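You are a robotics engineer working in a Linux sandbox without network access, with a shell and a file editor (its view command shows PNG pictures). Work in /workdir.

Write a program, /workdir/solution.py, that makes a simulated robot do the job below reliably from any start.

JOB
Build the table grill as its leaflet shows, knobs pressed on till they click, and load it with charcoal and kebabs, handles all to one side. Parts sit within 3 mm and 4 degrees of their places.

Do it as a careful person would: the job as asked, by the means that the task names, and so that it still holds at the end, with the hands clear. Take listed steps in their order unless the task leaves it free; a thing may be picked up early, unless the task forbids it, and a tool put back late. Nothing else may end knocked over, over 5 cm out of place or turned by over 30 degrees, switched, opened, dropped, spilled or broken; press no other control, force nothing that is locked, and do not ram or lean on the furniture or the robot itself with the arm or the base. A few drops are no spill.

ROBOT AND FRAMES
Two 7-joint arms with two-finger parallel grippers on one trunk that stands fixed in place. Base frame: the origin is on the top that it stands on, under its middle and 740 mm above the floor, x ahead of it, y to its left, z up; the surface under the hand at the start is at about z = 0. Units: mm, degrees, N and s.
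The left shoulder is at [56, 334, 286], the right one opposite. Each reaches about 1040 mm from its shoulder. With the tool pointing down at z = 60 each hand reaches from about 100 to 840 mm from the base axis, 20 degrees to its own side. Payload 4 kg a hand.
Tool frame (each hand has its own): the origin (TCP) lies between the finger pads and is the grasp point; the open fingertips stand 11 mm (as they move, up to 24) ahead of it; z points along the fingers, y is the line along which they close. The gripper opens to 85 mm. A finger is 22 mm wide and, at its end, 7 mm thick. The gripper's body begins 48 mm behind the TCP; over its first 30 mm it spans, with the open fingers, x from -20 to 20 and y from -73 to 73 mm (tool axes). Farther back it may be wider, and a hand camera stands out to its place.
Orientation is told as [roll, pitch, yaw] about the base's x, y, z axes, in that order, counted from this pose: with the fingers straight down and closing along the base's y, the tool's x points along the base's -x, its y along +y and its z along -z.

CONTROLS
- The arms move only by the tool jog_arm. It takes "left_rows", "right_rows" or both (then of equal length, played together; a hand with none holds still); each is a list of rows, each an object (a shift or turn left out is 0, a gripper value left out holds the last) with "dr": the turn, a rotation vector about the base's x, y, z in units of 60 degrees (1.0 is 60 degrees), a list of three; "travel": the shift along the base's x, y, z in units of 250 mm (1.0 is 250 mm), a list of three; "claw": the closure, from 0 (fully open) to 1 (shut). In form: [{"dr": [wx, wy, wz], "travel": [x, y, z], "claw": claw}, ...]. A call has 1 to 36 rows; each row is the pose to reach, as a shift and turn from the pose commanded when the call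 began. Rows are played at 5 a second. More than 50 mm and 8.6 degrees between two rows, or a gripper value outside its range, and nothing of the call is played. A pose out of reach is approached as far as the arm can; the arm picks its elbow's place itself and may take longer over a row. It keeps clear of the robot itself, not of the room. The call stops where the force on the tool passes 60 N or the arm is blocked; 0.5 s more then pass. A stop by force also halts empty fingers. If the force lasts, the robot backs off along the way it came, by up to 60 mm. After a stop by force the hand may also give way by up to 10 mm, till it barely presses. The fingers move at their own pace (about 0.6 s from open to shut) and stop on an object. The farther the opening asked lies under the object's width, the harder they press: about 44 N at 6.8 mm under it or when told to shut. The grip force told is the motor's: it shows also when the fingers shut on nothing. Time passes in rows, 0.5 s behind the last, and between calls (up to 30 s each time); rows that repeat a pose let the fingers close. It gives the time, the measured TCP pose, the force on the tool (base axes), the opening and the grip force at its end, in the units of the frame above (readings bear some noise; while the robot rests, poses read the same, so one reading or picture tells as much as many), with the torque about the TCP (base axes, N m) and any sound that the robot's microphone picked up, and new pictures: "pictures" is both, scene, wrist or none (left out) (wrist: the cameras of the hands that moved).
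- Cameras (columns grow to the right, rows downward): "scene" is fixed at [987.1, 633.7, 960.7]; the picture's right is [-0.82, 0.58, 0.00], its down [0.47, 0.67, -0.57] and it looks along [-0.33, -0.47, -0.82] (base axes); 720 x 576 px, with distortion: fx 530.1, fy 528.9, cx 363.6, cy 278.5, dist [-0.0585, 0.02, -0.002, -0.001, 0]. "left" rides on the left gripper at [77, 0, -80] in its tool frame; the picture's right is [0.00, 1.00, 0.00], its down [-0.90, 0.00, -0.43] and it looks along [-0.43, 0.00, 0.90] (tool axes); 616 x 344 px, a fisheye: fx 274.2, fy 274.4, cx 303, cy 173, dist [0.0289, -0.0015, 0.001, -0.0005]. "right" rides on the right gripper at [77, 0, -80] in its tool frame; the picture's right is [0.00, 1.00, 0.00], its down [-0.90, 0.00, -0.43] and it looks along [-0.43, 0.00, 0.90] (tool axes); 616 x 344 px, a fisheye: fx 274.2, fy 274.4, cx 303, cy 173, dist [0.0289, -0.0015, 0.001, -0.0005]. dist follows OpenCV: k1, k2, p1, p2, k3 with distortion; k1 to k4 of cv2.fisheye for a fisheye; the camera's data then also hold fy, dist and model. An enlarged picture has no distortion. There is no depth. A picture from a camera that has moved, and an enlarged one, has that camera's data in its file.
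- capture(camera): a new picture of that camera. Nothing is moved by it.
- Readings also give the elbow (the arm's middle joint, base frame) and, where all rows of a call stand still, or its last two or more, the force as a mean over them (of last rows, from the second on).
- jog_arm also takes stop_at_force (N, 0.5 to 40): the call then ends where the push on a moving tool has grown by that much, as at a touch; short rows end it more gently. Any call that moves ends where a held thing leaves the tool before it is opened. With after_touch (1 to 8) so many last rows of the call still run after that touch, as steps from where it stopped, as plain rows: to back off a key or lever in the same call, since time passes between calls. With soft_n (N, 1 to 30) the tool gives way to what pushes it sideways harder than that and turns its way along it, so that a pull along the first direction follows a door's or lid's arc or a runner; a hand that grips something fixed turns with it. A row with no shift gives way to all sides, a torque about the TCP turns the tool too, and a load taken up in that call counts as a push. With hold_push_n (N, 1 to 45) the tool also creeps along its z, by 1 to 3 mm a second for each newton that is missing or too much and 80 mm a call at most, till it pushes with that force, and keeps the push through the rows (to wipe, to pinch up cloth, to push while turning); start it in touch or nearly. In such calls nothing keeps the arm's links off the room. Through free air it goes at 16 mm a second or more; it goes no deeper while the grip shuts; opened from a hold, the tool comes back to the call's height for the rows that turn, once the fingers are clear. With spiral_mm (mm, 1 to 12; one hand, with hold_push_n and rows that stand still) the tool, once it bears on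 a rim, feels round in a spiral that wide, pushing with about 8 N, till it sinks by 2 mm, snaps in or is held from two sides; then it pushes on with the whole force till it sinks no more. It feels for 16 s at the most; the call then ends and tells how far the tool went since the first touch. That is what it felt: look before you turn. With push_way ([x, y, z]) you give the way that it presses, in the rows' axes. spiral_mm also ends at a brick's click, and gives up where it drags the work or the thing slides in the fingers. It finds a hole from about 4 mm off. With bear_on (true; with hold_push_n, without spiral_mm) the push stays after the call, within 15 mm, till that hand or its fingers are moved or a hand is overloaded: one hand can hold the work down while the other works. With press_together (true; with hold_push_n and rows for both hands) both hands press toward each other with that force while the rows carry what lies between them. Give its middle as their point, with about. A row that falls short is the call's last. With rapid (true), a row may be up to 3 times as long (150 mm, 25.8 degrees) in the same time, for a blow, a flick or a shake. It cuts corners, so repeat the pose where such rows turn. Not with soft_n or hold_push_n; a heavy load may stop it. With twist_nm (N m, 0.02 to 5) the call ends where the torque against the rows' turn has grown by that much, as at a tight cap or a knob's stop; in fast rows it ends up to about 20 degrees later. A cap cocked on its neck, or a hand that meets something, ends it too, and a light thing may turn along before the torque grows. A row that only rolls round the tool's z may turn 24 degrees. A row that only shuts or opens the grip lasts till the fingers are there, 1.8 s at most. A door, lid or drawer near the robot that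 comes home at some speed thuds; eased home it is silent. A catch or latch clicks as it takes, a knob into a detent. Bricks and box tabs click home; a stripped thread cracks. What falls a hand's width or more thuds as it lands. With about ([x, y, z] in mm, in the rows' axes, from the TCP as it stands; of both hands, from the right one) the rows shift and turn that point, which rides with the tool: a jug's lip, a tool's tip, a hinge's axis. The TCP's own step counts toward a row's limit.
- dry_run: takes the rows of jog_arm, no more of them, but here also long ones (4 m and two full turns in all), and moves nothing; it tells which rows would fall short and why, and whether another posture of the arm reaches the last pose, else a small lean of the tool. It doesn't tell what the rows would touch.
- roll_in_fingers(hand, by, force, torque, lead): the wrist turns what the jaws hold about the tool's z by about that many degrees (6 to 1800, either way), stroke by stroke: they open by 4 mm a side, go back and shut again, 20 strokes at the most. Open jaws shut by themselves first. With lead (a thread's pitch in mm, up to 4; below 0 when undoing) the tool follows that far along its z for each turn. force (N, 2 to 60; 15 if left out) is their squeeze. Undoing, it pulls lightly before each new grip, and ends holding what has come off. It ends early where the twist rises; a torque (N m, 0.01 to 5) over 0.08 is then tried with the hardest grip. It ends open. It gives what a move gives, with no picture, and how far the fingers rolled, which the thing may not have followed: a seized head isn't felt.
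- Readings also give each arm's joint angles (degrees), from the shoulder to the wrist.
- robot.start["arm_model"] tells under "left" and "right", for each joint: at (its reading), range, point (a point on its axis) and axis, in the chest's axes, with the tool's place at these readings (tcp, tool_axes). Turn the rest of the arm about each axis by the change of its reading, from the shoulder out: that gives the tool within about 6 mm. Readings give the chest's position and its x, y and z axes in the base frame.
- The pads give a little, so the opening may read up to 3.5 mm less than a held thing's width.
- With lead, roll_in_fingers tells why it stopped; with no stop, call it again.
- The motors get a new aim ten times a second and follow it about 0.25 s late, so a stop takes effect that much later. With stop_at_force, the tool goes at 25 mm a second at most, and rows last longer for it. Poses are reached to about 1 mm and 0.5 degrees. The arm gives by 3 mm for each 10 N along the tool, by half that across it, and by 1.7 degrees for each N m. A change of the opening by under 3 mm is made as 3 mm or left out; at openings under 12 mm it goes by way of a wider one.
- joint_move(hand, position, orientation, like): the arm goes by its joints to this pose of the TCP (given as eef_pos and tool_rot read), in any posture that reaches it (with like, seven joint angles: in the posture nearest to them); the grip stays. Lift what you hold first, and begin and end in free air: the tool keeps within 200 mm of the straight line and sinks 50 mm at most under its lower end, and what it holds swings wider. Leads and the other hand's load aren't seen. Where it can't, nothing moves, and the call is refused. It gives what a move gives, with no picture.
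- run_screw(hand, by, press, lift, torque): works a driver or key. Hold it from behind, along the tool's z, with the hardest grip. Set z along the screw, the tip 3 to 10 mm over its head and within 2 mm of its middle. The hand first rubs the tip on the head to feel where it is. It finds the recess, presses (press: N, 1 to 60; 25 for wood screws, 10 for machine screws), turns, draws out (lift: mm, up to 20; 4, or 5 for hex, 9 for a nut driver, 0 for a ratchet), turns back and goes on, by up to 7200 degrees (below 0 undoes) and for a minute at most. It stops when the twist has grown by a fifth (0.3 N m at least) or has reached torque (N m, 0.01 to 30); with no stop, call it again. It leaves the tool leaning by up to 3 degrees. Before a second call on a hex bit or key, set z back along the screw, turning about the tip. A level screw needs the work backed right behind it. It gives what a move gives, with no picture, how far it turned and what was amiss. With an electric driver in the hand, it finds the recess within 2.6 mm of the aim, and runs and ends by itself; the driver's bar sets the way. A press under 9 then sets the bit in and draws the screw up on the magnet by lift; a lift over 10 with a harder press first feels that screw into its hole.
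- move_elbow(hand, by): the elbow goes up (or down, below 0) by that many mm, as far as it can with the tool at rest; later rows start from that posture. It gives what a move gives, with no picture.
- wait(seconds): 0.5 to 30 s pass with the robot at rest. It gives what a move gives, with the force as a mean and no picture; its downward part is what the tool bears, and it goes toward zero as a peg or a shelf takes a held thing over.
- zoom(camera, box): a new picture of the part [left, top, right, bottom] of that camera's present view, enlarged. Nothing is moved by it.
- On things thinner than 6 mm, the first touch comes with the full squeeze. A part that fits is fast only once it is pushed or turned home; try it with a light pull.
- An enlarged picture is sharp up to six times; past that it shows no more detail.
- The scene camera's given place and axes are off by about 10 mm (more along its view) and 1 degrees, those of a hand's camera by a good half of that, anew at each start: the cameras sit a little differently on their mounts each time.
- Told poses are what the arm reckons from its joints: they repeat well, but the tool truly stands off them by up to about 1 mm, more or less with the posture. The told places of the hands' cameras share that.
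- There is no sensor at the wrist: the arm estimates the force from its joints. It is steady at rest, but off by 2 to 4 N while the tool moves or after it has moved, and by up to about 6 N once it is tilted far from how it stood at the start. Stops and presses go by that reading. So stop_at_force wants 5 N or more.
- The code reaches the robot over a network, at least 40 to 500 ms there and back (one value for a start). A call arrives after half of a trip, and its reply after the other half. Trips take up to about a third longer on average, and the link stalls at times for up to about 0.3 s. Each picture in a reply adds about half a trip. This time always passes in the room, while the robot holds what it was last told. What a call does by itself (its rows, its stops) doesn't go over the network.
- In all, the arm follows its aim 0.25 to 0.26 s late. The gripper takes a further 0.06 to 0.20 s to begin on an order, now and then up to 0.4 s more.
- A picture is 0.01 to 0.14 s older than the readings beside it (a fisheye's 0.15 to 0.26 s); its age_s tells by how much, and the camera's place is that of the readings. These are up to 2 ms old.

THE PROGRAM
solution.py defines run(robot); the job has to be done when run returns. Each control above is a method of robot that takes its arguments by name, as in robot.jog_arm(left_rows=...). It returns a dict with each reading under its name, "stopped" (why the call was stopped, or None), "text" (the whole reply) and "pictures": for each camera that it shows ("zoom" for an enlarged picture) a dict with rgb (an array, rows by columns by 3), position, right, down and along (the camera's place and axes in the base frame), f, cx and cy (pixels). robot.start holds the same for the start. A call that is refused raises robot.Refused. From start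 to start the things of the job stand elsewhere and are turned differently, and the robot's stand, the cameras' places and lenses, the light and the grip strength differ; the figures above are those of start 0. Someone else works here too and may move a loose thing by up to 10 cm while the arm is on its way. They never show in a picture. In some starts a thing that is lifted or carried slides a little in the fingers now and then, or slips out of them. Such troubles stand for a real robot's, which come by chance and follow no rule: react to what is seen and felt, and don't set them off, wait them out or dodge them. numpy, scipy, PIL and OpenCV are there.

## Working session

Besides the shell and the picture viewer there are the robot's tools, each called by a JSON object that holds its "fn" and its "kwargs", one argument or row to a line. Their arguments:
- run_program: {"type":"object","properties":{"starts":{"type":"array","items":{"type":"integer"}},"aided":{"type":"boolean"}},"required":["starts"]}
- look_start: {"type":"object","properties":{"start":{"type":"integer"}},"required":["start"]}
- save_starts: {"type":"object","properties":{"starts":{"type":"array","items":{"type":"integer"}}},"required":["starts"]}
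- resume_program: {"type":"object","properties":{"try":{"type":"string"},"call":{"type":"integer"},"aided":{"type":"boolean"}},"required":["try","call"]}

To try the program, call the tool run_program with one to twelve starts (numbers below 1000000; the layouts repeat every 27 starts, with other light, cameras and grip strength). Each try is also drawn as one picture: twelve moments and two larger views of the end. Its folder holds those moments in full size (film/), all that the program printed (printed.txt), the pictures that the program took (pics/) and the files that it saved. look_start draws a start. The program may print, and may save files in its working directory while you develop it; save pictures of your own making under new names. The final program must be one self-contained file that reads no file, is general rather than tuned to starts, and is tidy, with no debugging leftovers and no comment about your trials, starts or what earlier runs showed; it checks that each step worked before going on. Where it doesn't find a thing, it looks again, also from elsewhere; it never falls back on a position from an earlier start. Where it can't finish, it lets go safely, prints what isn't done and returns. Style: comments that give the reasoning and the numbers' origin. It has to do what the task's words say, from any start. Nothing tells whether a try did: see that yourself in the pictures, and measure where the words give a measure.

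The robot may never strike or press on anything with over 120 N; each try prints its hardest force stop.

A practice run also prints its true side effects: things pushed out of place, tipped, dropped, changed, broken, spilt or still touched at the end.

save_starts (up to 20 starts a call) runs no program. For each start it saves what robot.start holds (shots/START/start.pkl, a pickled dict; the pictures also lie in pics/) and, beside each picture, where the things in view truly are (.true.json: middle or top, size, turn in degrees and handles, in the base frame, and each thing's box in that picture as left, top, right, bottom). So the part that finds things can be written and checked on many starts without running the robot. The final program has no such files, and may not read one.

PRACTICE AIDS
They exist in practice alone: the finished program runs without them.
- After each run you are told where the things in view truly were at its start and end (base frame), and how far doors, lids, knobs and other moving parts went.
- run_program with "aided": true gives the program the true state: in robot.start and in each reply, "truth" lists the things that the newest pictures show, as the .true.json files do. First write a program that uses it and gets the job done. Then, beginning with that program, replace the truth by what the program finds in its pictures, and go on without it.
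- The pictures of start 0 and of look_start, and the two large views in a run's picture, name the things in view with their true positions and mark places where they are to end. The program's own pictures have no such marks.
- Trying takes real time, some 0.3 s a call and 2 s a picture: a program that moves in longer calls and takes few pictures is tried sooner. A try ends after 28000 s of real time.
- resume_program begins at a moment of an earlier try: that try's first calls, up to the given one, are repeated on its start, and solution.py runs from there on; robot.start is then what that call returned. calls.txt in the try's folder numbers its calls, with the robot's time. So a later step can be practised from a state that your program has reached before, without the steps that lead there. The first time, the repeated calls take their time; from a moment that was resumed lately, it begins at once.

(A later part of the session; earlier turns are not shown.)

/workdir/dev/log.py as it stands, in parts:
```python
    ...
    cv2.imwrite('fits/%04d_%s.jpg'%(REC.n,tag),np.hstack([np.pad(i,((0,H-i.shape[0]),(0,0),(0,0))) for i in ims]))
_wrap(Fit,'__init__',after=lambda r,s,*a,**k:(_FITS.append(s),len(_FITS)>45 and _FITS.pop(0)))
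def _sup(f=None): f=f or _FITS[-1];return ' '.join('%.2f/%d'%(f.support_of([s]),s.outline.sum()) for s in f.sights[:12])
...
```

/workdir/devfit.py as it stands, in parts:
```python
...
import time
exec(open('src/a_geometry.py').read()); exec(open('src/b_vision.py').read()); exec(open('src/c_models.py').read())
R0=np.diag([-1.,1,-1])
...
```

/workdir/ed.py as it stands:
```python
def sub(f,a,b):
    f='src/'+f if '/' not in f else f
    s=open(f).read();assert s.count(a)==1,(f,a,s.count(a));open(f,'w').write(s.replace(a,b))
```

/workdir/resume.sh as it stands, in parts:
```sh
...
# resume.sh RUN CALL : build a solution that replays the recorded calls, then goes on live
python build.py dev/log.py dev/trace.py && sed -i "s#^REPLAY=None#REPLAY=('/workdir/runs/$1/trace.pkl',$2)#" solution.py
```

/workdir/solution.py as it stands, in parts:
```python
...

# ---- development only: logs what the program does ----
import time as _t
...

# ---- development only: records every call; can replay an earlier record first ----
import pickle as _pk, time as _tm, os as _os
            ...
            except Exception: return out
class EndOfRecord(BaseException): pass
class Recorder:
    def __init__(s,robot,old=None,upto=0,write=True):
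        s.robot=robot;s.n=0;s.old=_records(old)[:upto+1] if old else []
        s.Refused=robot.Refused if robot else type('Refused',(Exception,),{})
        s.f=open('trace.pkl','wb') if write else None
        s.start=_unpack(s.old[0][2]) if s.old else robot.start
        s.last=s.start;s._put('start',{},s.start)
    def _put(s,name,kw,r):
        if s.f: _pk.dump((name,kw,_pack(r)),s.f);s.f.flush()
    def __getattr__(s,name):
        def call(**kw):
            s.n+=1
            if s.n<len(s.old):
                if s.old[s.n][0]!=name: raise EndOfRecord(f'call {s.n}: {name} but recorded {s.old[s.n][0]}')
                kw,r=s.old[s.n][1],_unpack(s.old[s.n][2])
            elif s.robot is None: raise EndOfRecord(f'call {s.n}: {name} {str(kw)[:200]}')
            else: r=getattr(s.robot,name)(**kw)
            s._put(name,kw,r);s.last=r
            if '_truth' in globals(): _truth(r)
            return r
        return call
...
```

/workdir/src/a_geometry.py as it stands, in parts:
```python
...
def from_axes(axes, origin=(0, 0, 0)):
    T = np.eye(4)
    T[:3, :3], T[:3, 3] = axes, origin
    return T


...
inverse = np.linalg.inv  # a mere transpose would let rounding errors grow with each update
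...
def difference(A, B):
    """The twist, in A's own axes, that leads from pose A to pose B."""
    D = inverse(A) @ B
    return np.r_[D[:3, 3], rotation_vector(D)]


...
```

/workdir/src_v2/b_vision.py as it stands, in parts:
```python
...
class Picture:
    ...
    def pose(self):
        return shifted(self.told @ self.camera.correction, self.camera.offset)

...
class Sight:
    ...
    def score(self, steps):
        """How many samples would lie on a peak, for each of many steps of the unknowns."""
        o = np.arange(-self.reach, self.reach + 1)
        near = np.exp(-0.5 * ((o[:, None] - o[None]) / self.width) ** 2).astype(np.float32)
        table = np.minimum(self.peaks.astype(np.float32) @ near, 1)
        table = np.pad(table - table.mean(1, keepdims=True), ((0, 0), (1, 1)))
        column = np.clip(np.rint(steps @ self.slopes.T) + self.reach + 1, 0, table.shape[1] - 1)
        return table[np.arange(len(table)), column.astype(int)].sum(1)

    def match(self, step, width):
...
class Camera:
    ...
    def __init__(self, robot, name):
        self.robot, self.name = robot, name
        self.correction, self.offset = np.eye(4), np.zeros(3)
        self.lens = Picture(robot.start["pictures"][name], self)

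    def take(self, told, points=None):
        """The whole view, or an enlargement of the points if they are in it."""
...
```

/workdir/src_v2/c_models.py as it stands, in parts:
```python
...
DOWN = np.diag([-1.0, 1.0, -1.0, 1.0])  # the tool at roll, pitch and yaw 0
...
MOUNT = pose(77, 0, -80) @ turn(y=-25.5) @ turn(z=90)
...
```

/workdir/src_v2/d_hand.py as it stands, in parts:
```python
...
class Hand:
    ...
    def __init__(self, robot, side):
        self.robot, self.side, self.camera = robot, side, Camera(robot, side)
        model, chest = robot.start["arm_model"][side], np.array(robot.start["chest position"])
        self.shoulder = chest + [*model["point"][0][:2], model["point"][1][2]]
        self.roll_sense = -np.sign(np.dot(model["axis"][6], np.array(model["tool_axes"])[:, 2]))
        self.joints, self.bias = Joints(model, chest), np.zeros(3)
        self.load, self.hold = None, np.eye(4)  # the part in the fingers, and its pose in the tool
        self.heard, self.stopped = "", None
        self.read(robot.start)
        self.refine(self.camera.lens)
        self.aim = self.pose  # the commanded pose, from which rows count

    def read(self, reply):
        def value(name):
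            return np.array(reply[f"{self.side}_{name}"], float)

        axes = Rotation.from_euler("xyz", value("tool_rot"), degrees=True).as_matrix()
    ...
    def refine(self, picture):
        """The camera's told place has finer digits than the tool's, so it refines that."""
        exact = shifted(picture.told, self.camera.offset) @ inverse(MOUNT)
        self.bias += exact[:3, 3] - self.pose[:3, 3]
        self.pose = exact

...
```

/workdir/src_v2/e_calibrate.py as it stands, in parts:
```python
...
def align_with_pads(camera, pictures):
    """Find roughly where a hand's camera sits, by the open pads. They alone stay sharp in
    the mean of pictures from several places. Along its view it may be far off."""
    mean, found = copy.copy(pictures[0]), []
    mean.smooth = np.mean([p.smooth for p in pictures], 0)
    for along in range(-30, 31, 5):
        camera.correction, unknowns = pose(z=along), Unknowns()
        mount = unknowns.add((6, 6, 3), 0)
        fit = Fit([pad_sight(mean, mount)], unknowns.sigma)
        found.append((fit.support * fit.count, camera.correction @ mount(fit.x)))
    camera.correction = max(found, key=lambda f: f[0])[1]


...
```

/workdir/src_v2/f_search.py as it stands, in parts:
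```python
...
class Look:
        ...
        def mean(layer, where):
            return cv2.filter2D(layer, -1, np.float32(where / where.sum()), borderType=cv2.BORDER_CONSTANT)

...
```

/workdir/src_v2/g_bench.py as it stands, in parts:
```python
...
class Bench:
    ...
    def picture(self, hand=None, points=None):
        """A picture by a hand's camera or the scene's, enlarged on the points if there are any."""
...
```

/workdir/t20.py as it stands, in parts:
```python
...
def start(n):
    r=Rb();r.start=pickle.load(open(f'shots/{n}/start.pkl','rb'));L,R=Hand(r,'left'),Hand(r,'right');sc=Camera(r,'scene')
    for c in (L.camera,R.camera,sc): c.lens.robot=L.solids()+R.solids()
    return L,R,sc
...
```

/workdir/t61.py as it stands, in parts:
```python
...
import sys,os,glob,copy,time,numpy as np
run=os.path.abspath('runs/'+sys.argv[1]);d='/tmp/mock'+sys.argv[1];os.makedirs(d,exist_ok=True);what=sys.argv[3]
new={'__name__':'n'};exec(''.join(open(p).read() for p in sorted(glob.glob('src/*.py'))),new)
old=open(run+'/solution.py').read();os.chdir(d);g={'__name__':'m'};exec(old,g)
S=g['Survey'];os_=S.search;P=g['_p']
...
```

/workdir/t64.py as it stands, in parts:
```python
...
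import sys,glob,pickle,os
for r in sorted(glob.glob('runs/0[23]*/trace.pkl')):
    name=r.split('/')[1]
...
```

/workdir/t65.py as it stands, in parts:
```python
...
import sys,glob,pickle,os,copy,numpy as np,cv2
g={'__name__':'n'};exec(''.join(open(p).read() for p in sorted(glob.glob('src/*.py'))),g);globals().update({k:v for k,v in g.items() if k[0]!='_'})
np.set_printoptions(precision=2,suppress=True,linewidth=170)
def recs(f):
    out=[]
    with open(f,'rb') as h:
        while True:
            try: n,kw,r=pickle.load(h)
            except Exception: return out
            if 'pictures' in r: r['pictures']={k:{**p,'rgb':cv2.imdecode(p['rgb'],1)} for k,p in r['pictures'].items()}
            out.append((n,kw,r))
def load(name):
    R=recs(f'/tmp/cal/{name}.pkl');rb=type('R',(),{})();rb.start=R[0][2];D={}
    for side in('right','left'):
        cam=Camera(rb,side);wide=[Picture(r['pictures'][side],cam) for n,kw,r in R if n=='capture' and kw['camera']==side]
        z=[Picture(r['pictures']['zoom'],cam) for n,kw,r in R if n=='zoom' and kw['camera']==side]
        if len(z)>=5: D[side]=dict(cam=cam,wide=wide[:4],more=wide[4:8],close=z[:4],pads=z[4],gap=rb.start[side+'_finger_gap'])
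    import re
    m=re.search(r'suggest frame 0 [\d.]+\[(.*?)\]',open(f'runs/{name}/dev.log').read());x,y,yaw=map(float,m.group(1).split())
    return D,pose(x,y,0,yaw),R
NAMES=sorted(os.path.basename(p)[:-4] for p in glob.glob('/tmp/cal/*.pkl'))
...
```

```bash
cd /workdir && python - <<'E'
from t65 import *
for name in('030_start62','030_start64','028_start52'):
    R=recs(f'/tmp/cal/{name}.pkl');last={}
    for n,kw,s in R[:48]:
        for k in s:
            if k.startswith(('left_','right_')): last[k]=s[k]
        for side in('right',) if name!='030_start64' else('left',):
            p=s.get('pictures',{}).get(side)
            if p is None: continue
            T=from_axes(Rotation.from_euler('xyz',last[side+'_tool_rot'],degrees=True).as_matrix(),last[side+'_eef_pos'])@DOWN
            C=from_axes(np.c_[p['right'],p['down'],p['along']],p['position']);d=difference(T@MOUNT,C)
            print(name[4:],side[0],n[:4],last[side+'_eef_pos'],last[side+'_tool_rot'],'cam axes',d,'base',(C@inverse(MOUNT))[:3,3]-T[:3,3], side+'_eef_pos' in s)
E
```

```text
start62 r star [361.5, -105.2, 354.7] [0.0, -0.1, 0.1] cam axes [-0.57 -0.88  6.08  0.06  0.02  0.13] base [ 1.76 -0.6  -5.95] True
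start62 r capt [468.1, -259.2, 285.7] [0.0, 0.0, -60.1] cam axes [-0.94  0.36  6.71  0.09 -0.01  0.12] base [ 0.63 -3.19 -6.02] False
start62 r capt [694.8, -261.7, 284.7] [3.4, 3.7, -133.7] cam axes [-0.26  0.98  6.7   0.08  0.    0.02] base [-2.21 -2.41 -5.96] False
start62 r capt [678.5, -64.6, 282.0] [-6.5, 7.7, 162.4] cam axes [ 1.04  0.59  6.5   0.03 -0.07  0.01] base [-2.46  0.51 -6.1 ] False
start62 r capt [471.0, -47.0, 286.5] [-0.2, 0.3, 104.1] cam axes [ 1.11 -0.22  6.53 -0.01 -0.04  0.  ] base [-1.61  2.27 -5.99] False
start62 r capt [552.1, 95.4, 285.0] [-4.1, -3.3, 96.3] cam axes [ 0.88 -1.17  6.19 -0.03 -0.03  0.1 ] base [-0.54  1.95 -5.98] False
start62 r capt [552.8, 94.8, 285.5] [-3.3, 3.6, -179.2] cam axes [ 0.6   0.83  7.04  0.01 -0.1   0.01] base [-3.37 -0.11 -6.24] False
start62 r capt [552.2, 94.7, 284.8] [3.4, 4.1, -98.7] cam axes [-0.88  0.5   6.98  0.01 -0.05  0.03] base [-1.07 -2.85 -6.38] False
start62 r capt [552.6, 95.0, 285.3] [4.2, -3.0, -14.1] cam axes [-0.71 -0.63  6.38  0.04 -0.04  0.09] base [ 2.27 -0.97 -6.01] False
start62 r capt [488.7, -230.5, 285.7] [-0.2, 0.1, -127.1] cam axes [-0.43  1.09  7.09  0.05  0.    0.02] base [-2.75 -2.87 -6.01] False
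start62 r capt [693.4, -236.5, 281.7] [-6.6, 7.6, 147.9] cam axes [ 1.22  0.05  6.27  0.04 -0.07  0.11] base [-1.81  0.7  -6.08] False
start64 l star [424.3, 177.5, 355.2] [0.0, 0.0, 0.1] cam axes [ 1.13  0.54  4.69  0.18  0.04 -0.1 ] base [ 2.24  1.27 -4.24] True
start64 l capt [467.4, 398.6, 284.3] [0.0, -0.4, 79.6] cam axes [-0.14  1.44  5.43  0.06  0.19  0.03] base [ 0.47  3.56 -4.34] False
start64 l capt [695.2, 395.9, 283.0] [-3.4, 3.7, 145.7] cam axes [-1.48  0.58  5.14 -0.11  0.15 -0.06] base [-1.35  2.65 -4.34] False
start64 l capt [676.1, 158.7, 280.8] [6.7, 7.8, -154.6] cam axes [-0.71 -0.23  4.67 -0.1   0.01 -0.16] base [-1.28 -0.49 -4.44] False
start64 l capt [470.4, 146.6, 284.6] [0.1, 0.2, -93.6] cam axes [-0.02 -0.98  4.59 -0.03 -0.07 -0.13] base [-0.12 -1.12 -4.53] False
start64 l capt [535.1, 63.9, 282.8] [0.0, -0.2, 25.8] cam axes [ 1.15  0.85  5.1   0.11  0.12 -0.09] base [ 1.91  2.52 -4.38] False
start64 l capt [536.0, 64.1, 282.9] [0.2, -0.2, 110.5] cam axes [-0.39  1.11  5.45 -0.06  0.09 -0.  ] base [-1.02  3.31 -4.35] False
start64 l capt [532.6, 60.8, 282.9] [-0.1, 0.0, -169.3] cam axes [-1.09 -0.21  4.66 -0.1   0.06 -0.08] base [-2.09  0.55 -4.18] False
start64 l capt [534.6, 59.8, 283.2] [0.2, 0.1, -84.4] cam axes [ 0.26 -0.95  4.57  0.03 -0.16 -0.1 ] base [ 0.15 -1.04 -4.58] False
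start52 r star [445.4, -115.2, 272.6] [0.0, 0.1, 0.0] cam axes [ 1.5  -0.59 -0.24  0.01  0.04  0.05] base [-0.65  1.53 -0.05] True
start52 r capt [471.5, -261.8, 279.9] [-0.3, -0.1, -60.3] cam axes [ 0.1  -1.   -0.41  0.08  0.03  0.04] base [-0.48  1.1  -0.18] False
start52 r capt [698.4, -264.1, 279.3] [3.1, 3.7, -133.5] cam axes [-1.06 -0.6  -0.32  0.05 -0.09  0.04] base [-0.39  1.41 -0.06] False
start52 r capt [679.3, -69.0, 276.2] [-6.4, 7.6, 162.4] cam axes [-0.99  0.9   0.71  0.02 -0.06  0.01] base [-0.68  1.41 -0.3 ] False
start52 r capt [470.7, -51.5, 280.5] [0.1, 0.1, 104.5] cam axes [ 0.12  1.13  1.02 -0.02 -0.04  0.  ] base [-0.41  1.42 -0.41] False
start52 r capt [523.1, 76.5, 279.3] [-3.9, -2.8, 96.7] cam axes [-0.13  1.18  0.94 -0.12 -0.   -0.02] base [-0.05  1.65 -0.09] False
start52 r capt [522.9, 78.1, 279.2] [-2.8, 4.0, -178.5] cam axes [-1.15  0.4   0.3  -0.02 -0.08 -0.02] base [-0.54  1.27 -0.04] False
start52 r capt [522.7, 76.9, 279.4] [3.3, 4.0, -98.6] cam axes [-0.44 -1.4  -0.32  0.09 -0.04  0.09] base [-0.29  1.61 -0.36] False
start52 r capt [522.9, 77.0, 279.5] [4.2, -3.0, -13.7] cam axes [ 1.11 -0.84 -0.2   0.05  0.06  0.12] base [-0.6   1.34 -0.22] False
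```

```bash
cd /workdir && grep -n "MOUNT" src/*.py && python - <<'E'
from t65 import *
A=[]
def show(s):
    for side in('left','right'):
        T=from_axes(Rotation.from_euler('xyz',s[side+'_tool_rot'],degrees=True).as_matrix(),s[side+'_eef_pos'])@DOWN;p=s['pictures'][side]
        C=from_axes(np.c_[p['right'],p['down'],p['along']],p['position']);A.append([((C@inverse(MOUNT))[2,3]-T[2,3])/C[2,2],(C[2,3]-(T@MOUNT)[2,3])/C[2,2]])
for name in NAMES:
    with open(f'/tmp/cal/{name}.pkl','rb') as h: show(pickle.load(h)[2])
for d in glob.glob('shots/*/start.pkl'): show(pickle.load(open(d,'rb')))
A=np.array(A);print(np.sort(A[:,0]));ok=np.abs(A[:,0])<2;print(A[ok].mean(0),A[ok].std(0))
E
```

```text
src/c_models.py:106:MOUNT = pose(77, 0, -80) @ turn(y=-25.5) @ turn(z=90)
src/d_hand.py:119:        exact = shifted(picture.told, self.camera.offset) @ inverse(MOUNT)
src/d_hand.py:126:        self.camera.correction = inverse(MOUNT) @ pose(z=-offset[2]) @ MOUNT @ self.camera.correction
src/e_calibrate.py:18:    view = inverse(MOUNT @ picture.camera.correction)
src/g_bench.py:173:            picture = hand.camera.take(hand.pose @ MOUNT, points)
src/g_bench.py:197:                eye = (T @ MOUNT)[:3, 3]
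src/i_plan.py:132:        blind = room.solids.hide(apply(T, [(0, 0, 10)]), (T @ MOUNT)[:3, 3])[0]
[-0.69 -0.67 -0.61 -0.6  -0.59 -0.58 -0.54 -0.53 -0.52 -0.51 -0.5  -0.5  -0.5  -0.49 -0.48 -0.47 -0.46 -0.46 -0.46 -0.46 -0.45 -0.44 -0.43 -0.43 -0.43 -0.43 -0.42 -0.42
 -0.41 -0.39 -0.39 -0.39 -0.38 -0.31 -0.3  -0.3  -0.28 -0.27 -0.26 -0.24 -0.24 -0.24 -0.22 -0.22 -0.22 -0.22 -0.2  -0.2  -0.18 -0.18 -0.18 -0.18 -0.17 -0.17 -0.16 -0.16
 -0.15 -0.15 -0.15 -0.14 -0.14 -0.13 -0.12 -0.12 -0.09 -0.08 -0.05 -0.05 -0.05 -0.04 -0.04 -0.03 -0.03 -0.02  0.02  0.02  0.03  0.03  0.03  0.04  0.05  0.05  0.07  0.09
  0.09  0.1   0.1   0.11  0.13  0.15  0.16  0.17  0.17  0.18  0.18  0.18  0.2   0.23  0.24  0.25  0.26  0.26  0.26  0.26  0.26  0.27  0.27  0.27  0.27  0.28  0.29  0.3
  0.3   0.31  0.32  0.32  0.33  0.34  0.36  0.36  0.37  0.39  0.4   0.41  0.41  0.43  0.44  0.45  0.48  0.48  0.49  0.51  0.52  0.53  0.54  0.55  0.66  0.67  4.69  6.59]
[-0.04 -0.07] [0.34 0.32]
```

```bash
cd /workdir && python - <<'E'
from ed import sub
sub('d_hand.py','''        self.read(robot.start)
        self.refine(self.camera.lens)
''','''        self.read(robot.start)
        # The camera's told place may lie some mm along its view from the drawn one. The
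        # tool's height, which is read to under 1 mm, tells how far.
        told = self.camera.lens.told
        along = (told - self.pose @ MOUNT)[2, 3] / told[2, 2]
        self.camera.mount = MOUNT @ pose(z=along if abs(along) > 1 else 0)
        self.refine(self.camera.lens)
''')
sub('d_hand.py','self.camera.offset) @ inverse(MOUNT)','self.camera.offset) @ inverse(self.camera.mount)')
sub('e_calibrate.py','inverse(MOUNT @ picture.camera.correction)','inverse(picture.camera.mount @ picture.camera.correction)')
sub('g_bench.py','hand.camera.take(hand.pose @ MOUNT, points)','hand.camera.take(hand.pose @ hand.camera.mount, points)')
sub('b_vision.py','''        self.correction, self.offset = np.eye(4), np.zeros(3)
''','''        self.correction, self.offset = np.eye(4), np.zeros(3)
        self.mount = None  # its told pose in the tool's frame, if it rides on a hand
''')
sub('e_calibrate.py','range(-30, 31, 5)','range(-35, 36, 5)')
E
sed -i 's/cam=Camera(rb,side);/cam=Hand(rb,side).camera;/' t65.py && python t65.py 030_start62 030_start64 024_start12 028_start48
cat > t67.py <<'E'
# peak memory of the program without the logger, replayed from a record
import sys,glob,os,resource
run=os.path.abspath('runs/'+sys.argv[1]);src=open(run+'/solution.py').read()
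a=src.index('# ---- development only: logs');b=src.index('# ---- development only: records')
if sys.argv[3]=='bare': src=src[:a]+src[b:]
os.makedirs('/tmp/mock',exist_ok=True);os.chdir('/tmp/mock');g={'__name__':'m'};exec(src,g)
import pickle
class Lazy:
    def __init__(s,f,n): s.h=open(f,'rb');s.n=n;s.i=-1
    def __len__(s): return s.n
    def __getitem__(s,i):
        while s.i<i: s.c=pickle.load(s.h);s.i+=1
        return s.c
R=g['Recorder'];r=R.__new__(R);r.__dict__.update(robot=None,n=0,old=Lazy(run+'/trace.pkl',int(sys.argv[2])),Refused=type('Refused',(Exception,),{}),f=None);r.start=r.last=g['_unpack'](r.old[0][2]);g['REC']=r
try: g['_run'](r)
except g['EndOfRecord'] as e: print('end',str(e)[:40])
print(sys.argv[3],resource.getrusage(resource.RUSAGE_SELF).ru_maxrss/1024,'MB')
E
python t67.py 030_start72 150 bare & python t67.py 030_start72 150 log; wait
```

```text
start62 r rough [  0.68  -7.13 -19.  ] fine [  0.33  -6.65 -19.6    0.47  -0.03  -0.24] z -1.5 0.79 0.96 0.96 0.92 0.98 f 274.2
start64 r rough [-2.8  -9.75  8.  ] fine [-2.57 -9.77  6.5   0.49 -0.27  0.26] z -1.4 0.88 0.93 0.95 0.92 0.98 f 274.2
start64 l rough [ -1.17   0.02 -17.03] fine [ -0.61  -0.19 -17.34   0.12  -0.11   0.52] z -2.1 0.89 0.97 0.93 0.94 0.91 f 274.2
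start12 r rough [  1.71  -0.41 -12.16] fine [ -0.21  -0.74 -12.72   0.05   0.61  -0.41] z -1.9 0.79 0.94 0.95 0.90 0.96 f 274.2
start12 l rough [ 8.57  2.49 -9.4 ] fine [ 8.16  1.53 -9.38 -0.37  0.06 -0.16] z -2.3 0.94 0.98 0.95 0.97 0.92 f 274.2
start48 r rough [-8.02 -4.42 19.71] fine [-8.15 -4.19 19.02  0.35  0.11  0.11] z -1.6 0.85 0.94 0.94 0.93 0.94 f 274.2
start48 l rough [-0.05 -1.37  5.81] fine [ 0.23 -1.85  5.75 -0.21 -0.17  0.12] z -1.3 0.90 0.96 0.95 0.95 0.95 f 274.2
end call 151: jog_arm {'left_rows': [{'trave
bare 333.0 MB
end call 151: jog_arm {'left_rows': [{'trave
log 425.5390625 MB
```

```bash
cd /workdir && python - <<'E'
from ed import sub
sub('b_vision.py','''        column = np.clip(np.rint(steps @ self.slopes.T) + self.reach + 1, 0, table.shape[1] - 1)
        return table[np.arange(len(table)), column.astype(int)].sum(1)
''','''        columns = (np.clip(np.rint(some @ self.slopes.T) + self.reach + 1, 0, table.shape[1] - 1)
                   for some in np.array_split(steps, 10))  # in lots, to spare memory
        return np.concatenate([table[np.arange(len(table)), c.astype(int)].sum(1) for c in columns])
''')
s=open('dev/log.py').read().replace('len(_FITS)>45','len(_FITS)>3');open('dev/log.py','w').write(s)
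E
for s in 61 63 65 66 67 68 69 70 71 72; do echo "== $s: $(tail -1 runs/030_start$s/dev.log | cut -c1-60)"; grep -B1 -A0 "TROUBLE" runs/030_start$s/dev.log | cut -c1-170;  grep "inspect\|down at\|REVIEW.*LOST\|LEANT\|stop=" runs/030_start$s/dev.log | grep -v "stop=stopped in row.*as asked\|felt" | cut -c1-190 | head -12; done
```

```text
== 61: 133       ~ short grill wall [554.0 -61.0 177.0 180.0 0.0]
== 63: 137    play r [9.0]   err [-0.3 -0.1 1.6] F [-1.4 -1.4 1.7] 
== 65: 417    measure REVIEW [-0.0 0.2 1.8 0.1 -0.1 0.1] TRUE [0.1 
167    play l {} stop=stopped in row 6 (left hand): the held thing left the tool; the comman thud err [-172.0 85.1 27.0] F [0.5 -1.1 0.1] M [0.7 1.1 -2.8] gap 0.0 G 21
167 TROUBLE in drive the left arm was stopped in row 6 (left hand): the held thing left the tool; the commanded pose is now the mea 1.00/40 1.00
159    play l [9.0] stop=stopped in row 1 (left hand): the force on the tool changed by as much  err [0.7 0.1 6.6] F [-0.8 -1.3 1.3] M [0.7 -2.9 -3.6] gap 0.0 G 27
167    play l {} stop=stopped in row 6 (left hand): the held thing left the tool; the comman thud err [-172.0 85.1 27.0] F [0.5 -1.1 0.1] M [0.7 1.1 -2.8] gap 0.0 G 21
197 inspect True knob [425.3 24.3 0.0 | 0.0 0.0] -> [425.2 25.3 0.8 | 0.0 0.2] 0.97/40 1.00/40 1.00/42 across 0.97 tone 0.70 merit 241 clear True cpu 123
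212    play l [9.0] stop=stopped in row 1 (left hand): the force on the tool changed by as much  err [-0.2 -0.3 7.2] F [0.2 -2.3 2.5] M [2.6 1.6 -1.2] gap 0.0 G 27
229    play l [9.0] stop=stopped in row 1 (left hand): the force on the tool changed by as much  err [-0.4 0.1 5.8] F [0.0 -1.0 1.7] M [1.0 1.0 -1.0] gap 0.0 G 30
246    play l [9.0] stop=stopped in row 1 (left hand): the force on the tool changed by as much  err [0.5 -0.6 8.2] F [0.0 0.4 1.3] M [-1.7 0.9 -3.9] gap 0.0 G 27
297    down at [450.0 342.6 0.0 | -104.0 0.0]
322    down at [492.8 442.9 0.0 | -115.0 0.0]
== 66: 143       ~ long grill wall [476.0 -203.0 17.0 89.0 111.0]
 89    play l {} stop=stopped in row 4 (left hand): the held thing left the tool; the comman  err [-72.1 -314.5 17.4] F [1.4 0.1 0.8] M [1.4 1.9 1.0] gap 0.0 G 36
 89 TROUBLE in drive the left arm was stopped in row 4 (left hand): the held thing left the tool; the commanded pose is now the mea 0.96/181 0.92
--
142    play r {} stop=stopped in row 4 (right hand): the held thing left the tool; the comma  err [56.7 -307.0 17.6] F [1.6 -0.8 -0.5] M [1.8 1.9 0.7] gap 0.0 G 36
142 TROUBLE in drive the right arm was stopped in row 4 (right hand): the held thing left the tool; the commanded pose is now the m 0.97/157 0.94
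 89    play l {} stop=stopped in row 4 (left hand): the held thing left the tool; the comman  err [-72.1 -314.5 17.4] F [1.4 0.1 0.8] M [1.4 1.9 1.0] gap 0.0 G 36
119 inspect True long wall [555.8 -207.7 10.0 | 89.4 0.0] -> [556.2 -207.6 10.0 | 89.3 0.2] 0.98/243 0.90/242 1.00/203 across 0.98 tone 0.83 merit 910 clear True cpu 51
142    play r {} stop=stopped in row 4 (right hand): the held thing left the tool; the comma  err [56.7 -307.0 17.6] F [1.6 -0.8 -0.5] M [1.8 1.9 0.7] gap 0.0 G 36
== 67: 136       ~ short grill wall [547.0 -44.0 170.0 -174.0 0.0]
== 68: 122    play r [9.0]   err [-0.1 0.9 1.8] F [-1.5 -0.6 3.7] M
== 69: 400    measure REVIEW [-0.0 0.1 1.7 -0.0 0.4 -0.6] TRUE [0.0
149    play l {} stop=stopped in row 4 (left hand): the held thing left the tool; the comman  err [77.7 0.6 7.6] F [-2.0 1.5 0.0] M [-1.7 -2.5 0.9] gap 0.0 G 28
149 TROUBLE in drive the left arm was stopped in row 4 (left hand): the held thing left the tool; the commanded pose is now the mea 1.00/40 0.93
149    play l {} stop=stopped in row 4 (left hand): the held thing left the tool; the comman  err [77.7 0.6 7.6] F [-2.0 1.5 0.0] M [-1.7 -2.5 0.9] gap 0.0 G 28
179 inspect True knob [694.4 205.5 0.0 | 0.0 0.0] -> [694.3 206.2 1.3 | 0.0 0.1] 1.00/40 1.00/40 1.00/42 across 0.95 tone 0.99 merit 225 clear True cpu 119
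194    play l [9.0] stop=stopped in row 1 (left hand): the force on the tool changed by as much  err [0.2 0.1 7.1] F [-2.6 -0.1 -0.3] M [1.2 -3.3 0.2] gap 0.0 G 25
211    play l [9.0] stop=stopped in row 1 (left hand): the force on the tool changed by as much  err [0.5 -0.3 8.0] F [-0.9 -0.1 1.0] M [0.2 -0.9 0.2] gap 0.0 G 28
228    play l [9.0] stop=stopped in row 1 (left hand): the force on the tool changed by as much  err [0.2 -0.4 7.9] F [-1.4 -1.9 -0.8] M [2.5 -1.6 2.0] gap 0.0 G 25
241    play r [9.0] stop=stopped in row 10 (right hand): the force on the tool changed by as mu  err [-0.3 -0.1 9.0] F [1.1 -0.1 -2.8] M [0.1 -0.7 -1.2] gap 24.7 G 34
242    play r [9.0] stop=stopped in row 6 (right hand): the force on the tool changed by as muc  err [-0.2 0.1 2.1] F [-0.7 1.7 -0.2] M [-1.8 -2.4 -2.5] gap 24.4 G 34
247    play r [9.0] stop=stopped in row 1 (right hand): the force on the tool changed by as muc  err [0.7 0.2 7.9] F [-0.2 0.3 -1.4] M [1.1 -2.2 -0.1] gap 0.0 G 25
== 70: 387    measure REVIEW [0.3 -0.0 1.8 0.2 0.2 -0.6] TRUE [0.4 
162    play l [9.0] stop=stopped in row 1 (left hand): the force on the tool changed by as much  err [0.9 0.2 5.8] F [-0.4 -0.6 1.9] M [-0.7 0.8 0.2] gap 0.0 G 26
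179    play l [9.0] stop=stopped in row 1 (left hand): the force on the tool changed by as much  err [0.4 -0.7 6.6] F [-1.4 0.4 1.2] M [-1.8 -1.4 0.5] gap 0.0 G 29
196    play l [9.0] stop=stopped in row 1 (left hand): the force on the tool changed by as much  err [0.3 -0.3 7.9] F [-1.2 0.5 1.1] M [-0.9 -1.4 -0.9] gap 0.0 G 30
209    play r [9.0] stop=stopped in row 9 (right hand): the force on the tool changed by as muc  err [0.5 -0.0 9.8] F [1.3 0.7 -0.1] M [-0.5 2.7 -0.1] gap 24.8 G 36
215    play r [9.0] stop=stopped in row 1 (right hand): the force on the tool changed by as muc  err [0.0 0.1 6.8] F [0.0 -0.1 1.9] M [0.8 -0.5 0.4] gap 0.0 G 29
265    down at [524.9 433.4 0.0 | -101.9 0.0]
290    down at [508.4 516.2 0.0 | -23.7 0.0]
== 71: 145    measure SEATED [-0.4 0.1 0.5 0.2 -0.1 0.0] TRUE [-0.0
== 72: 359    measure REVIEW [1.3 0.2 1.6 -0.1 0.2 -0.4] TRUE [0.0 
157    play l [9.0] stop=stopped in row 1 (left hand): the force on the tool changed by as much  err [0.2 0.0 7.1] F [0.3 -1.6 0.9] M [4.2 2.0 0.6] gap 0.0 G 27
174    play l [9.0] stop=stopped in row 1 (left hand): the force on the tool changed by as much  err [0.0 -0.7 8.2] F [0.3 -1.8 2.7] M [3.7 1.8 0.6] gap 0.0 G 26
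186    play l [9.0] stop=stopped in row 11 (left hand): the force on the tool changed by as muc  err [0.5 -0.5 2.9] F [-0.1 1.7 0.8] M [-2.6 -0.6 -1.2] gap 24.8 G 37
191    play l [9.0] stop=stopped in row 1 (left hand): the force on the tool changed by as much  err [-0.7 0.6 8.3] F [-0.1 -1.9 1.6] M [4.2 1.4 0.6] gap 0.0 G 30
208    play l [9.0] stop=stopped in row 1 (left hand): the force on the tool changed by as much snap err [0.3 -0.0 7.2] F [-0.1 -1.1 0.6] M [1.5 1.4 -0.3] gap 0.0 G 27
```

```bash
cd /workdir && sed -n '/^ 8[0-9]/,$p' runs/030_start66/dev.log | cut -c1-170 | grep -v "suggest\|drive missed"; cat last.py; python - <<'E'
from t65 import *
R=recs('runs/030_start66/trace.pkl');print(len(R))
for i in (88,89,141,142):
    n,kw,r=R[i];k=[k for k in kw if 'rows' in k][0];print(i,n,[ [round(250*x) for x in row['travel']] for row in kw[k][:8]],r['text'][:400])
ims=[(i,p['rgb']) for i,(n,kw,r) in enumerate(R) if i>142 for p in r.get('pictures',{}).values()];print([i for i,_ in ims])
cv2.imwrite('view/v.png',np.vstack([np.hstack([a[1],b[1]]) for a,b in zip(ims[::2],ims[1::2])])[:,:,::-1])
E
```

```text
 83    measure SEATED [-0.2 0.3 0.3 -0.1 -0.1 -0.1] TRUE [-0.0 -1.0 -3.0] (meas [0.2 -0.3 0.3]) tilt 0 frame [-0.2 -0.5 0.6 -0.1] 1.00/175 0.96/478 0.72/87 0.88/578 
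 83 PICK long wall left [556.5 -210.2 10.0 | -91.1 0.0] lean 24 / 24 w 3 cpu 39
 85    locate 0.9 [0.8 0.2 -0.0] 0.99/173 across 0.99
 86    play l [9.0]   err [0.6 0.0 -0.3] F [1.0 0.5 2.0] M [1.2 1.3 0.9] gap 22.0 G 0
 87    locate 0.3 [0.3 0.0 0.1] 0.96/181 across 0.92
 88    play l {}   err [0.5 -0.3 0.2] F [0.7 0.6 2.2] M [0.5 1.4 0.8] gap 2.8 G 41
 88    picked; moved [1.1 0.2 0.0 0.0 0.0 0.0] 0.96/181
 88    to [0.0 -65.0 18.0 | 180.0 0.0]
 89    play l {} stop=stopped in row 4 (left hand): the held thing left the tool; the comman  err [-72.1 -314.5 17.4] F [1.4 0.1 0.8] M [1.4 1.9 1.0] gap 0.0 G 36
 89 TROUBLE in drive the left arm was stopped in row 4 (left hand): the held thing left the tool; the commanded pose is now the mea 0.96/181 0.92
110 frame again [0.0 0.0 -0.0 -0.0 0.0 -0.0] 0.90
119 inspect True long wall [555.8 -207.7 10.0 | 89.4 0.0] -> [556.2 -207.6 10.0 | 89.3 0.2] 0.98/243 0.90/242 1.00/203 across 0.98 tone 0.83 merit 910 clear True cpu 51
119 PICK long wall right [514.6 -209.5 10.0 | -91.1 0.0] lean 24 / 24 w 3 cpu 52
121    swing right [251.8 -265.1 654.0] -> [259.2 -229.9 643.0] fault 200 -> 5
123    locate 0.8 [0.8 0.2 0.1] 0.96/205 across 0.96
124    play r [9.0]   err [-0.3 -0.4 0.1] F [1.4 -0.6 0.0] M [1.3 2.1 2.4] gap 22.4 G 0
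125    locate 0.3 [0.3 0.1 -0.0] 1.00/156 across 1.00
126    play r {}   err [-0.1 -0.7 0.4] F [1.4 -0.8 0.9] M [3.3 2.3 2.9] gap 2.8 G 41
126    picked; moved [15.3 41.6 288.4 -178.9 -1.7 19.1] 1.00/156
126    to [0.0 -65.0 18.0 | 180.0 0.0]
127       ~ long grill wall [515.0 -210.0 195.0 89.0 0.0]
127    swing right [231.0 -335.9 669.9] -> [231.0 -335.9 669.9] fault 1 -> 1
128       ~ long grill wall [629.0 104.0 176.0 91.0 0.0]
130    measure in hand [0.7 -0.5 -0.1 -0.0 -0.0 -0.0] F [2.4 -0.2 -2.8] frame [-0.6 0.3 -0.4 0.0] 0.94/124 0.99/389 0.98/171 0.89/599 
131       ~ long grill wall [628.0 102.0 172.0 91.0 0.0]
132       ~ long grill wall [628.0 103.0 63.0 91.0 0.0]
132    play r [9.0]   err [-0.4 0.3 1.6] F [2.5 -0.5 2.0] M [0.5 0.8 2.6] gap 2.8 G 41
136    measure SEATED [0.1 -0.1 0.7 0.2 -0.3 0.1] TRUE [0.9 -0.0 0.0] (meas [0.1 0.3 0.7]) tilt 0 frame [0.4 -0.2 0.3 0.0] 1.00/205 0.92/450 0.94/111 0.89/466 
136 PICK long wall right [556.2 -207.6 10.0 | 89.3 0.2] lean 0 / 0 w 3 cpu 67
138    locate 0.7 [0.3 0.3 -0.2] 0.94/203 across 0.95
139    play r [9.0]   err [-0.4 0.1 0.1] F [1.8 -1.6 0.3] M [3.2 3.3 -0.9] gap 22.0 G 0
140    locate 0.1 [0.1 -0.1 0.0] 0.97/157 across 0.94
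141    play r {}   err [-0.0 0.1 0.3] F [2.0 -1.6 0.4] M [3.8 3.2 -1.6] gap 2.8 G 40
141    picked; moved [0.4 0.2 -0.0 -0.0 0.0 -0.2] 0.97/157
141    to [0.0 65.0 18.0 | 180.0 0.0]
142       ~ long grill wall [480.0 -203.0 18.0 89.0 111.0]
142    play r {} stop=stopped in row 4 (right hand): the held thing left the tool; the comma  err [56.7 -307.0 17.6] F [1.6 -0.8 -0.5] M [1.8 1.9 0.7] gap 0.0 G 36
142 TROUBLE in drive the right arm was stopped in row 4 (right hand): the held thing left the tool; the commanded pose is now the m 0.97/157 0.94
143       ~ long grill wall [476.0 -203.0 17.0 89.0 111.0]
# last.py RUN[:call]... : the last wide scene zoom of each run, tiled
import sys,pickle,cv2,numpy as np
out=[]
for a in sys.argv[1:]:
    run,_,upto=a.partition(':');best=None
    with open(f'runs/{run}/trace.pkl','rb') as h:
        for n in range(int(upto or 99999)+1):
            try: name,kw,r=pickle.load(h)
            except Exception: break
            if name=='zoom' and kw['camera']=='scene' and kw['box'][2]-kw['box'][0]>400: best=r['pictures']['zoom']['rgb']
    im=cv2.imdecode(best,1)[:,:,::-1];h,w=im.shape[:2];im=(255*(im/np.percentile(im,99)).clip(0,1)**.8).astype(np.uint8)
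    out.append(cv2.resize(im[int(h*.12):int(h*.92),int(w*.08):int(w*.85)],(600,560)))
out+=[0*out[0]]*(len(out)%2 if len(out)>1 else 0)
cv2.imwrite('view/v.png',np.vstack([np.hstack(out[i:i+2]) for i in range(0,len(out),2)]))
156
88 jog_arm [[0, 0, 0], [0, 0, 0]] t: 186.1
left_eef_pos: [556.9, -204.6, 104.5]
left_tool_rot: [0.0, -24.1, -91.1]
left_force: [0.7, 0.6, 2.2]
left_mean force: [0.77, 0.59, 2.14]
left_ft_torque: [0.05, 0.14, 0.08]
left_finger_gap: 2.8
left_grasp_force: 40.7
left_joint angles: [50.4, 59.3, 28.4, 56.2, -50.8, 61.8, -104.0]
left_elbow: [295.9, 54.0, 497.9]
right_eef_pos: [390.0, -269.2, 349.9]
right_tool_rot: [0.0, -0.1, -90.1]
right
89 jog_arm [[0, 0, 47], [0, 0, 93], [0, 0, 140], [0, 0, 140], [9, 39, 140], [18, 78, 140], [27, 118, 140], [36, 157, 140]] t: 187.6
left_eef_pos: [556.4, -205.0, 244.1]
left_tool_rot: [0.2, -24.1, -91.2]
left_force: [1.4, 0.1, 0.8]
left_ft_torque: [0.14, 0.19, 0.1]
left_finger_gap: 0.0
left_grasp_force: 36.3
left_joint angles: [49.1, 52.9, 30.5, 42.8, -45.5, 77.5, -115.1]
left_elbow: [286.0, 78.9, 537.2]
right_eef_pos: [390.0, -269.2, 349.9]
right_tool_rot: [0.0, -0.1, -90.1]
right_force: [1.3, -0.5, -0.7]
right_ft_to
141 jog_arm [[0, 0, 0], [0, 0, 0]] t: 311.9
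left_eef_pos: [389.5, 439.6, 350.1]
left_tool_rot: [0.1, 0.2, 89.8]
left_force: [0.9, 0.0, -1.3]
left_mean force: [0.83, 0.09, -1.24]
left_ft_torque: [0.19, 0.02, -0.05]
left_finger_gap: 85.2
left_grasp_force: 0.1
left_joint angles: [-10.3, 4.8, 9.3, 93.5, -0.9, 81.8, 110.0]
left_elbow: [94.9, 342.0, 705.0]
right_eef_pos: [555.4, -207.3, 102.6]
right_tool_rot: [0.0, -0.2, 89.1]
right_forc
142 jog_arm [[0, 0, 47], [0, 0, 93], [0, 0, 140], [0, 0, 140], [-2, 13, 140], [-5, 27, 140], [-7, 40, 140], [-10, 53, 140]] t: 313.8
left_eef_pos: [389.6, 439.5, 350.0]
left_tool_rot: [0.1, 0.2, 89.8]
left_force: [0.9, 0.0, -1.2]
left_ft_torque: [0.19, 0.03, -0.05]
left_finger_gap: 85.2
left_grasp_force: 0.1
left_joint angles: [-10.3, 4.9, 9.3, 93.5, -0.9, 81.9, 110.0]
left_elbow: [94.9, 342.0, 705.0]
right_eef_pos: [555.5, -207.2, 242.2]
right_tool_rot: [-0.1, -0.2, 89.2]
right_force: [1.6, -0.8, -0.5]
right_ft_torque
[147, 149, 151, 153]
```

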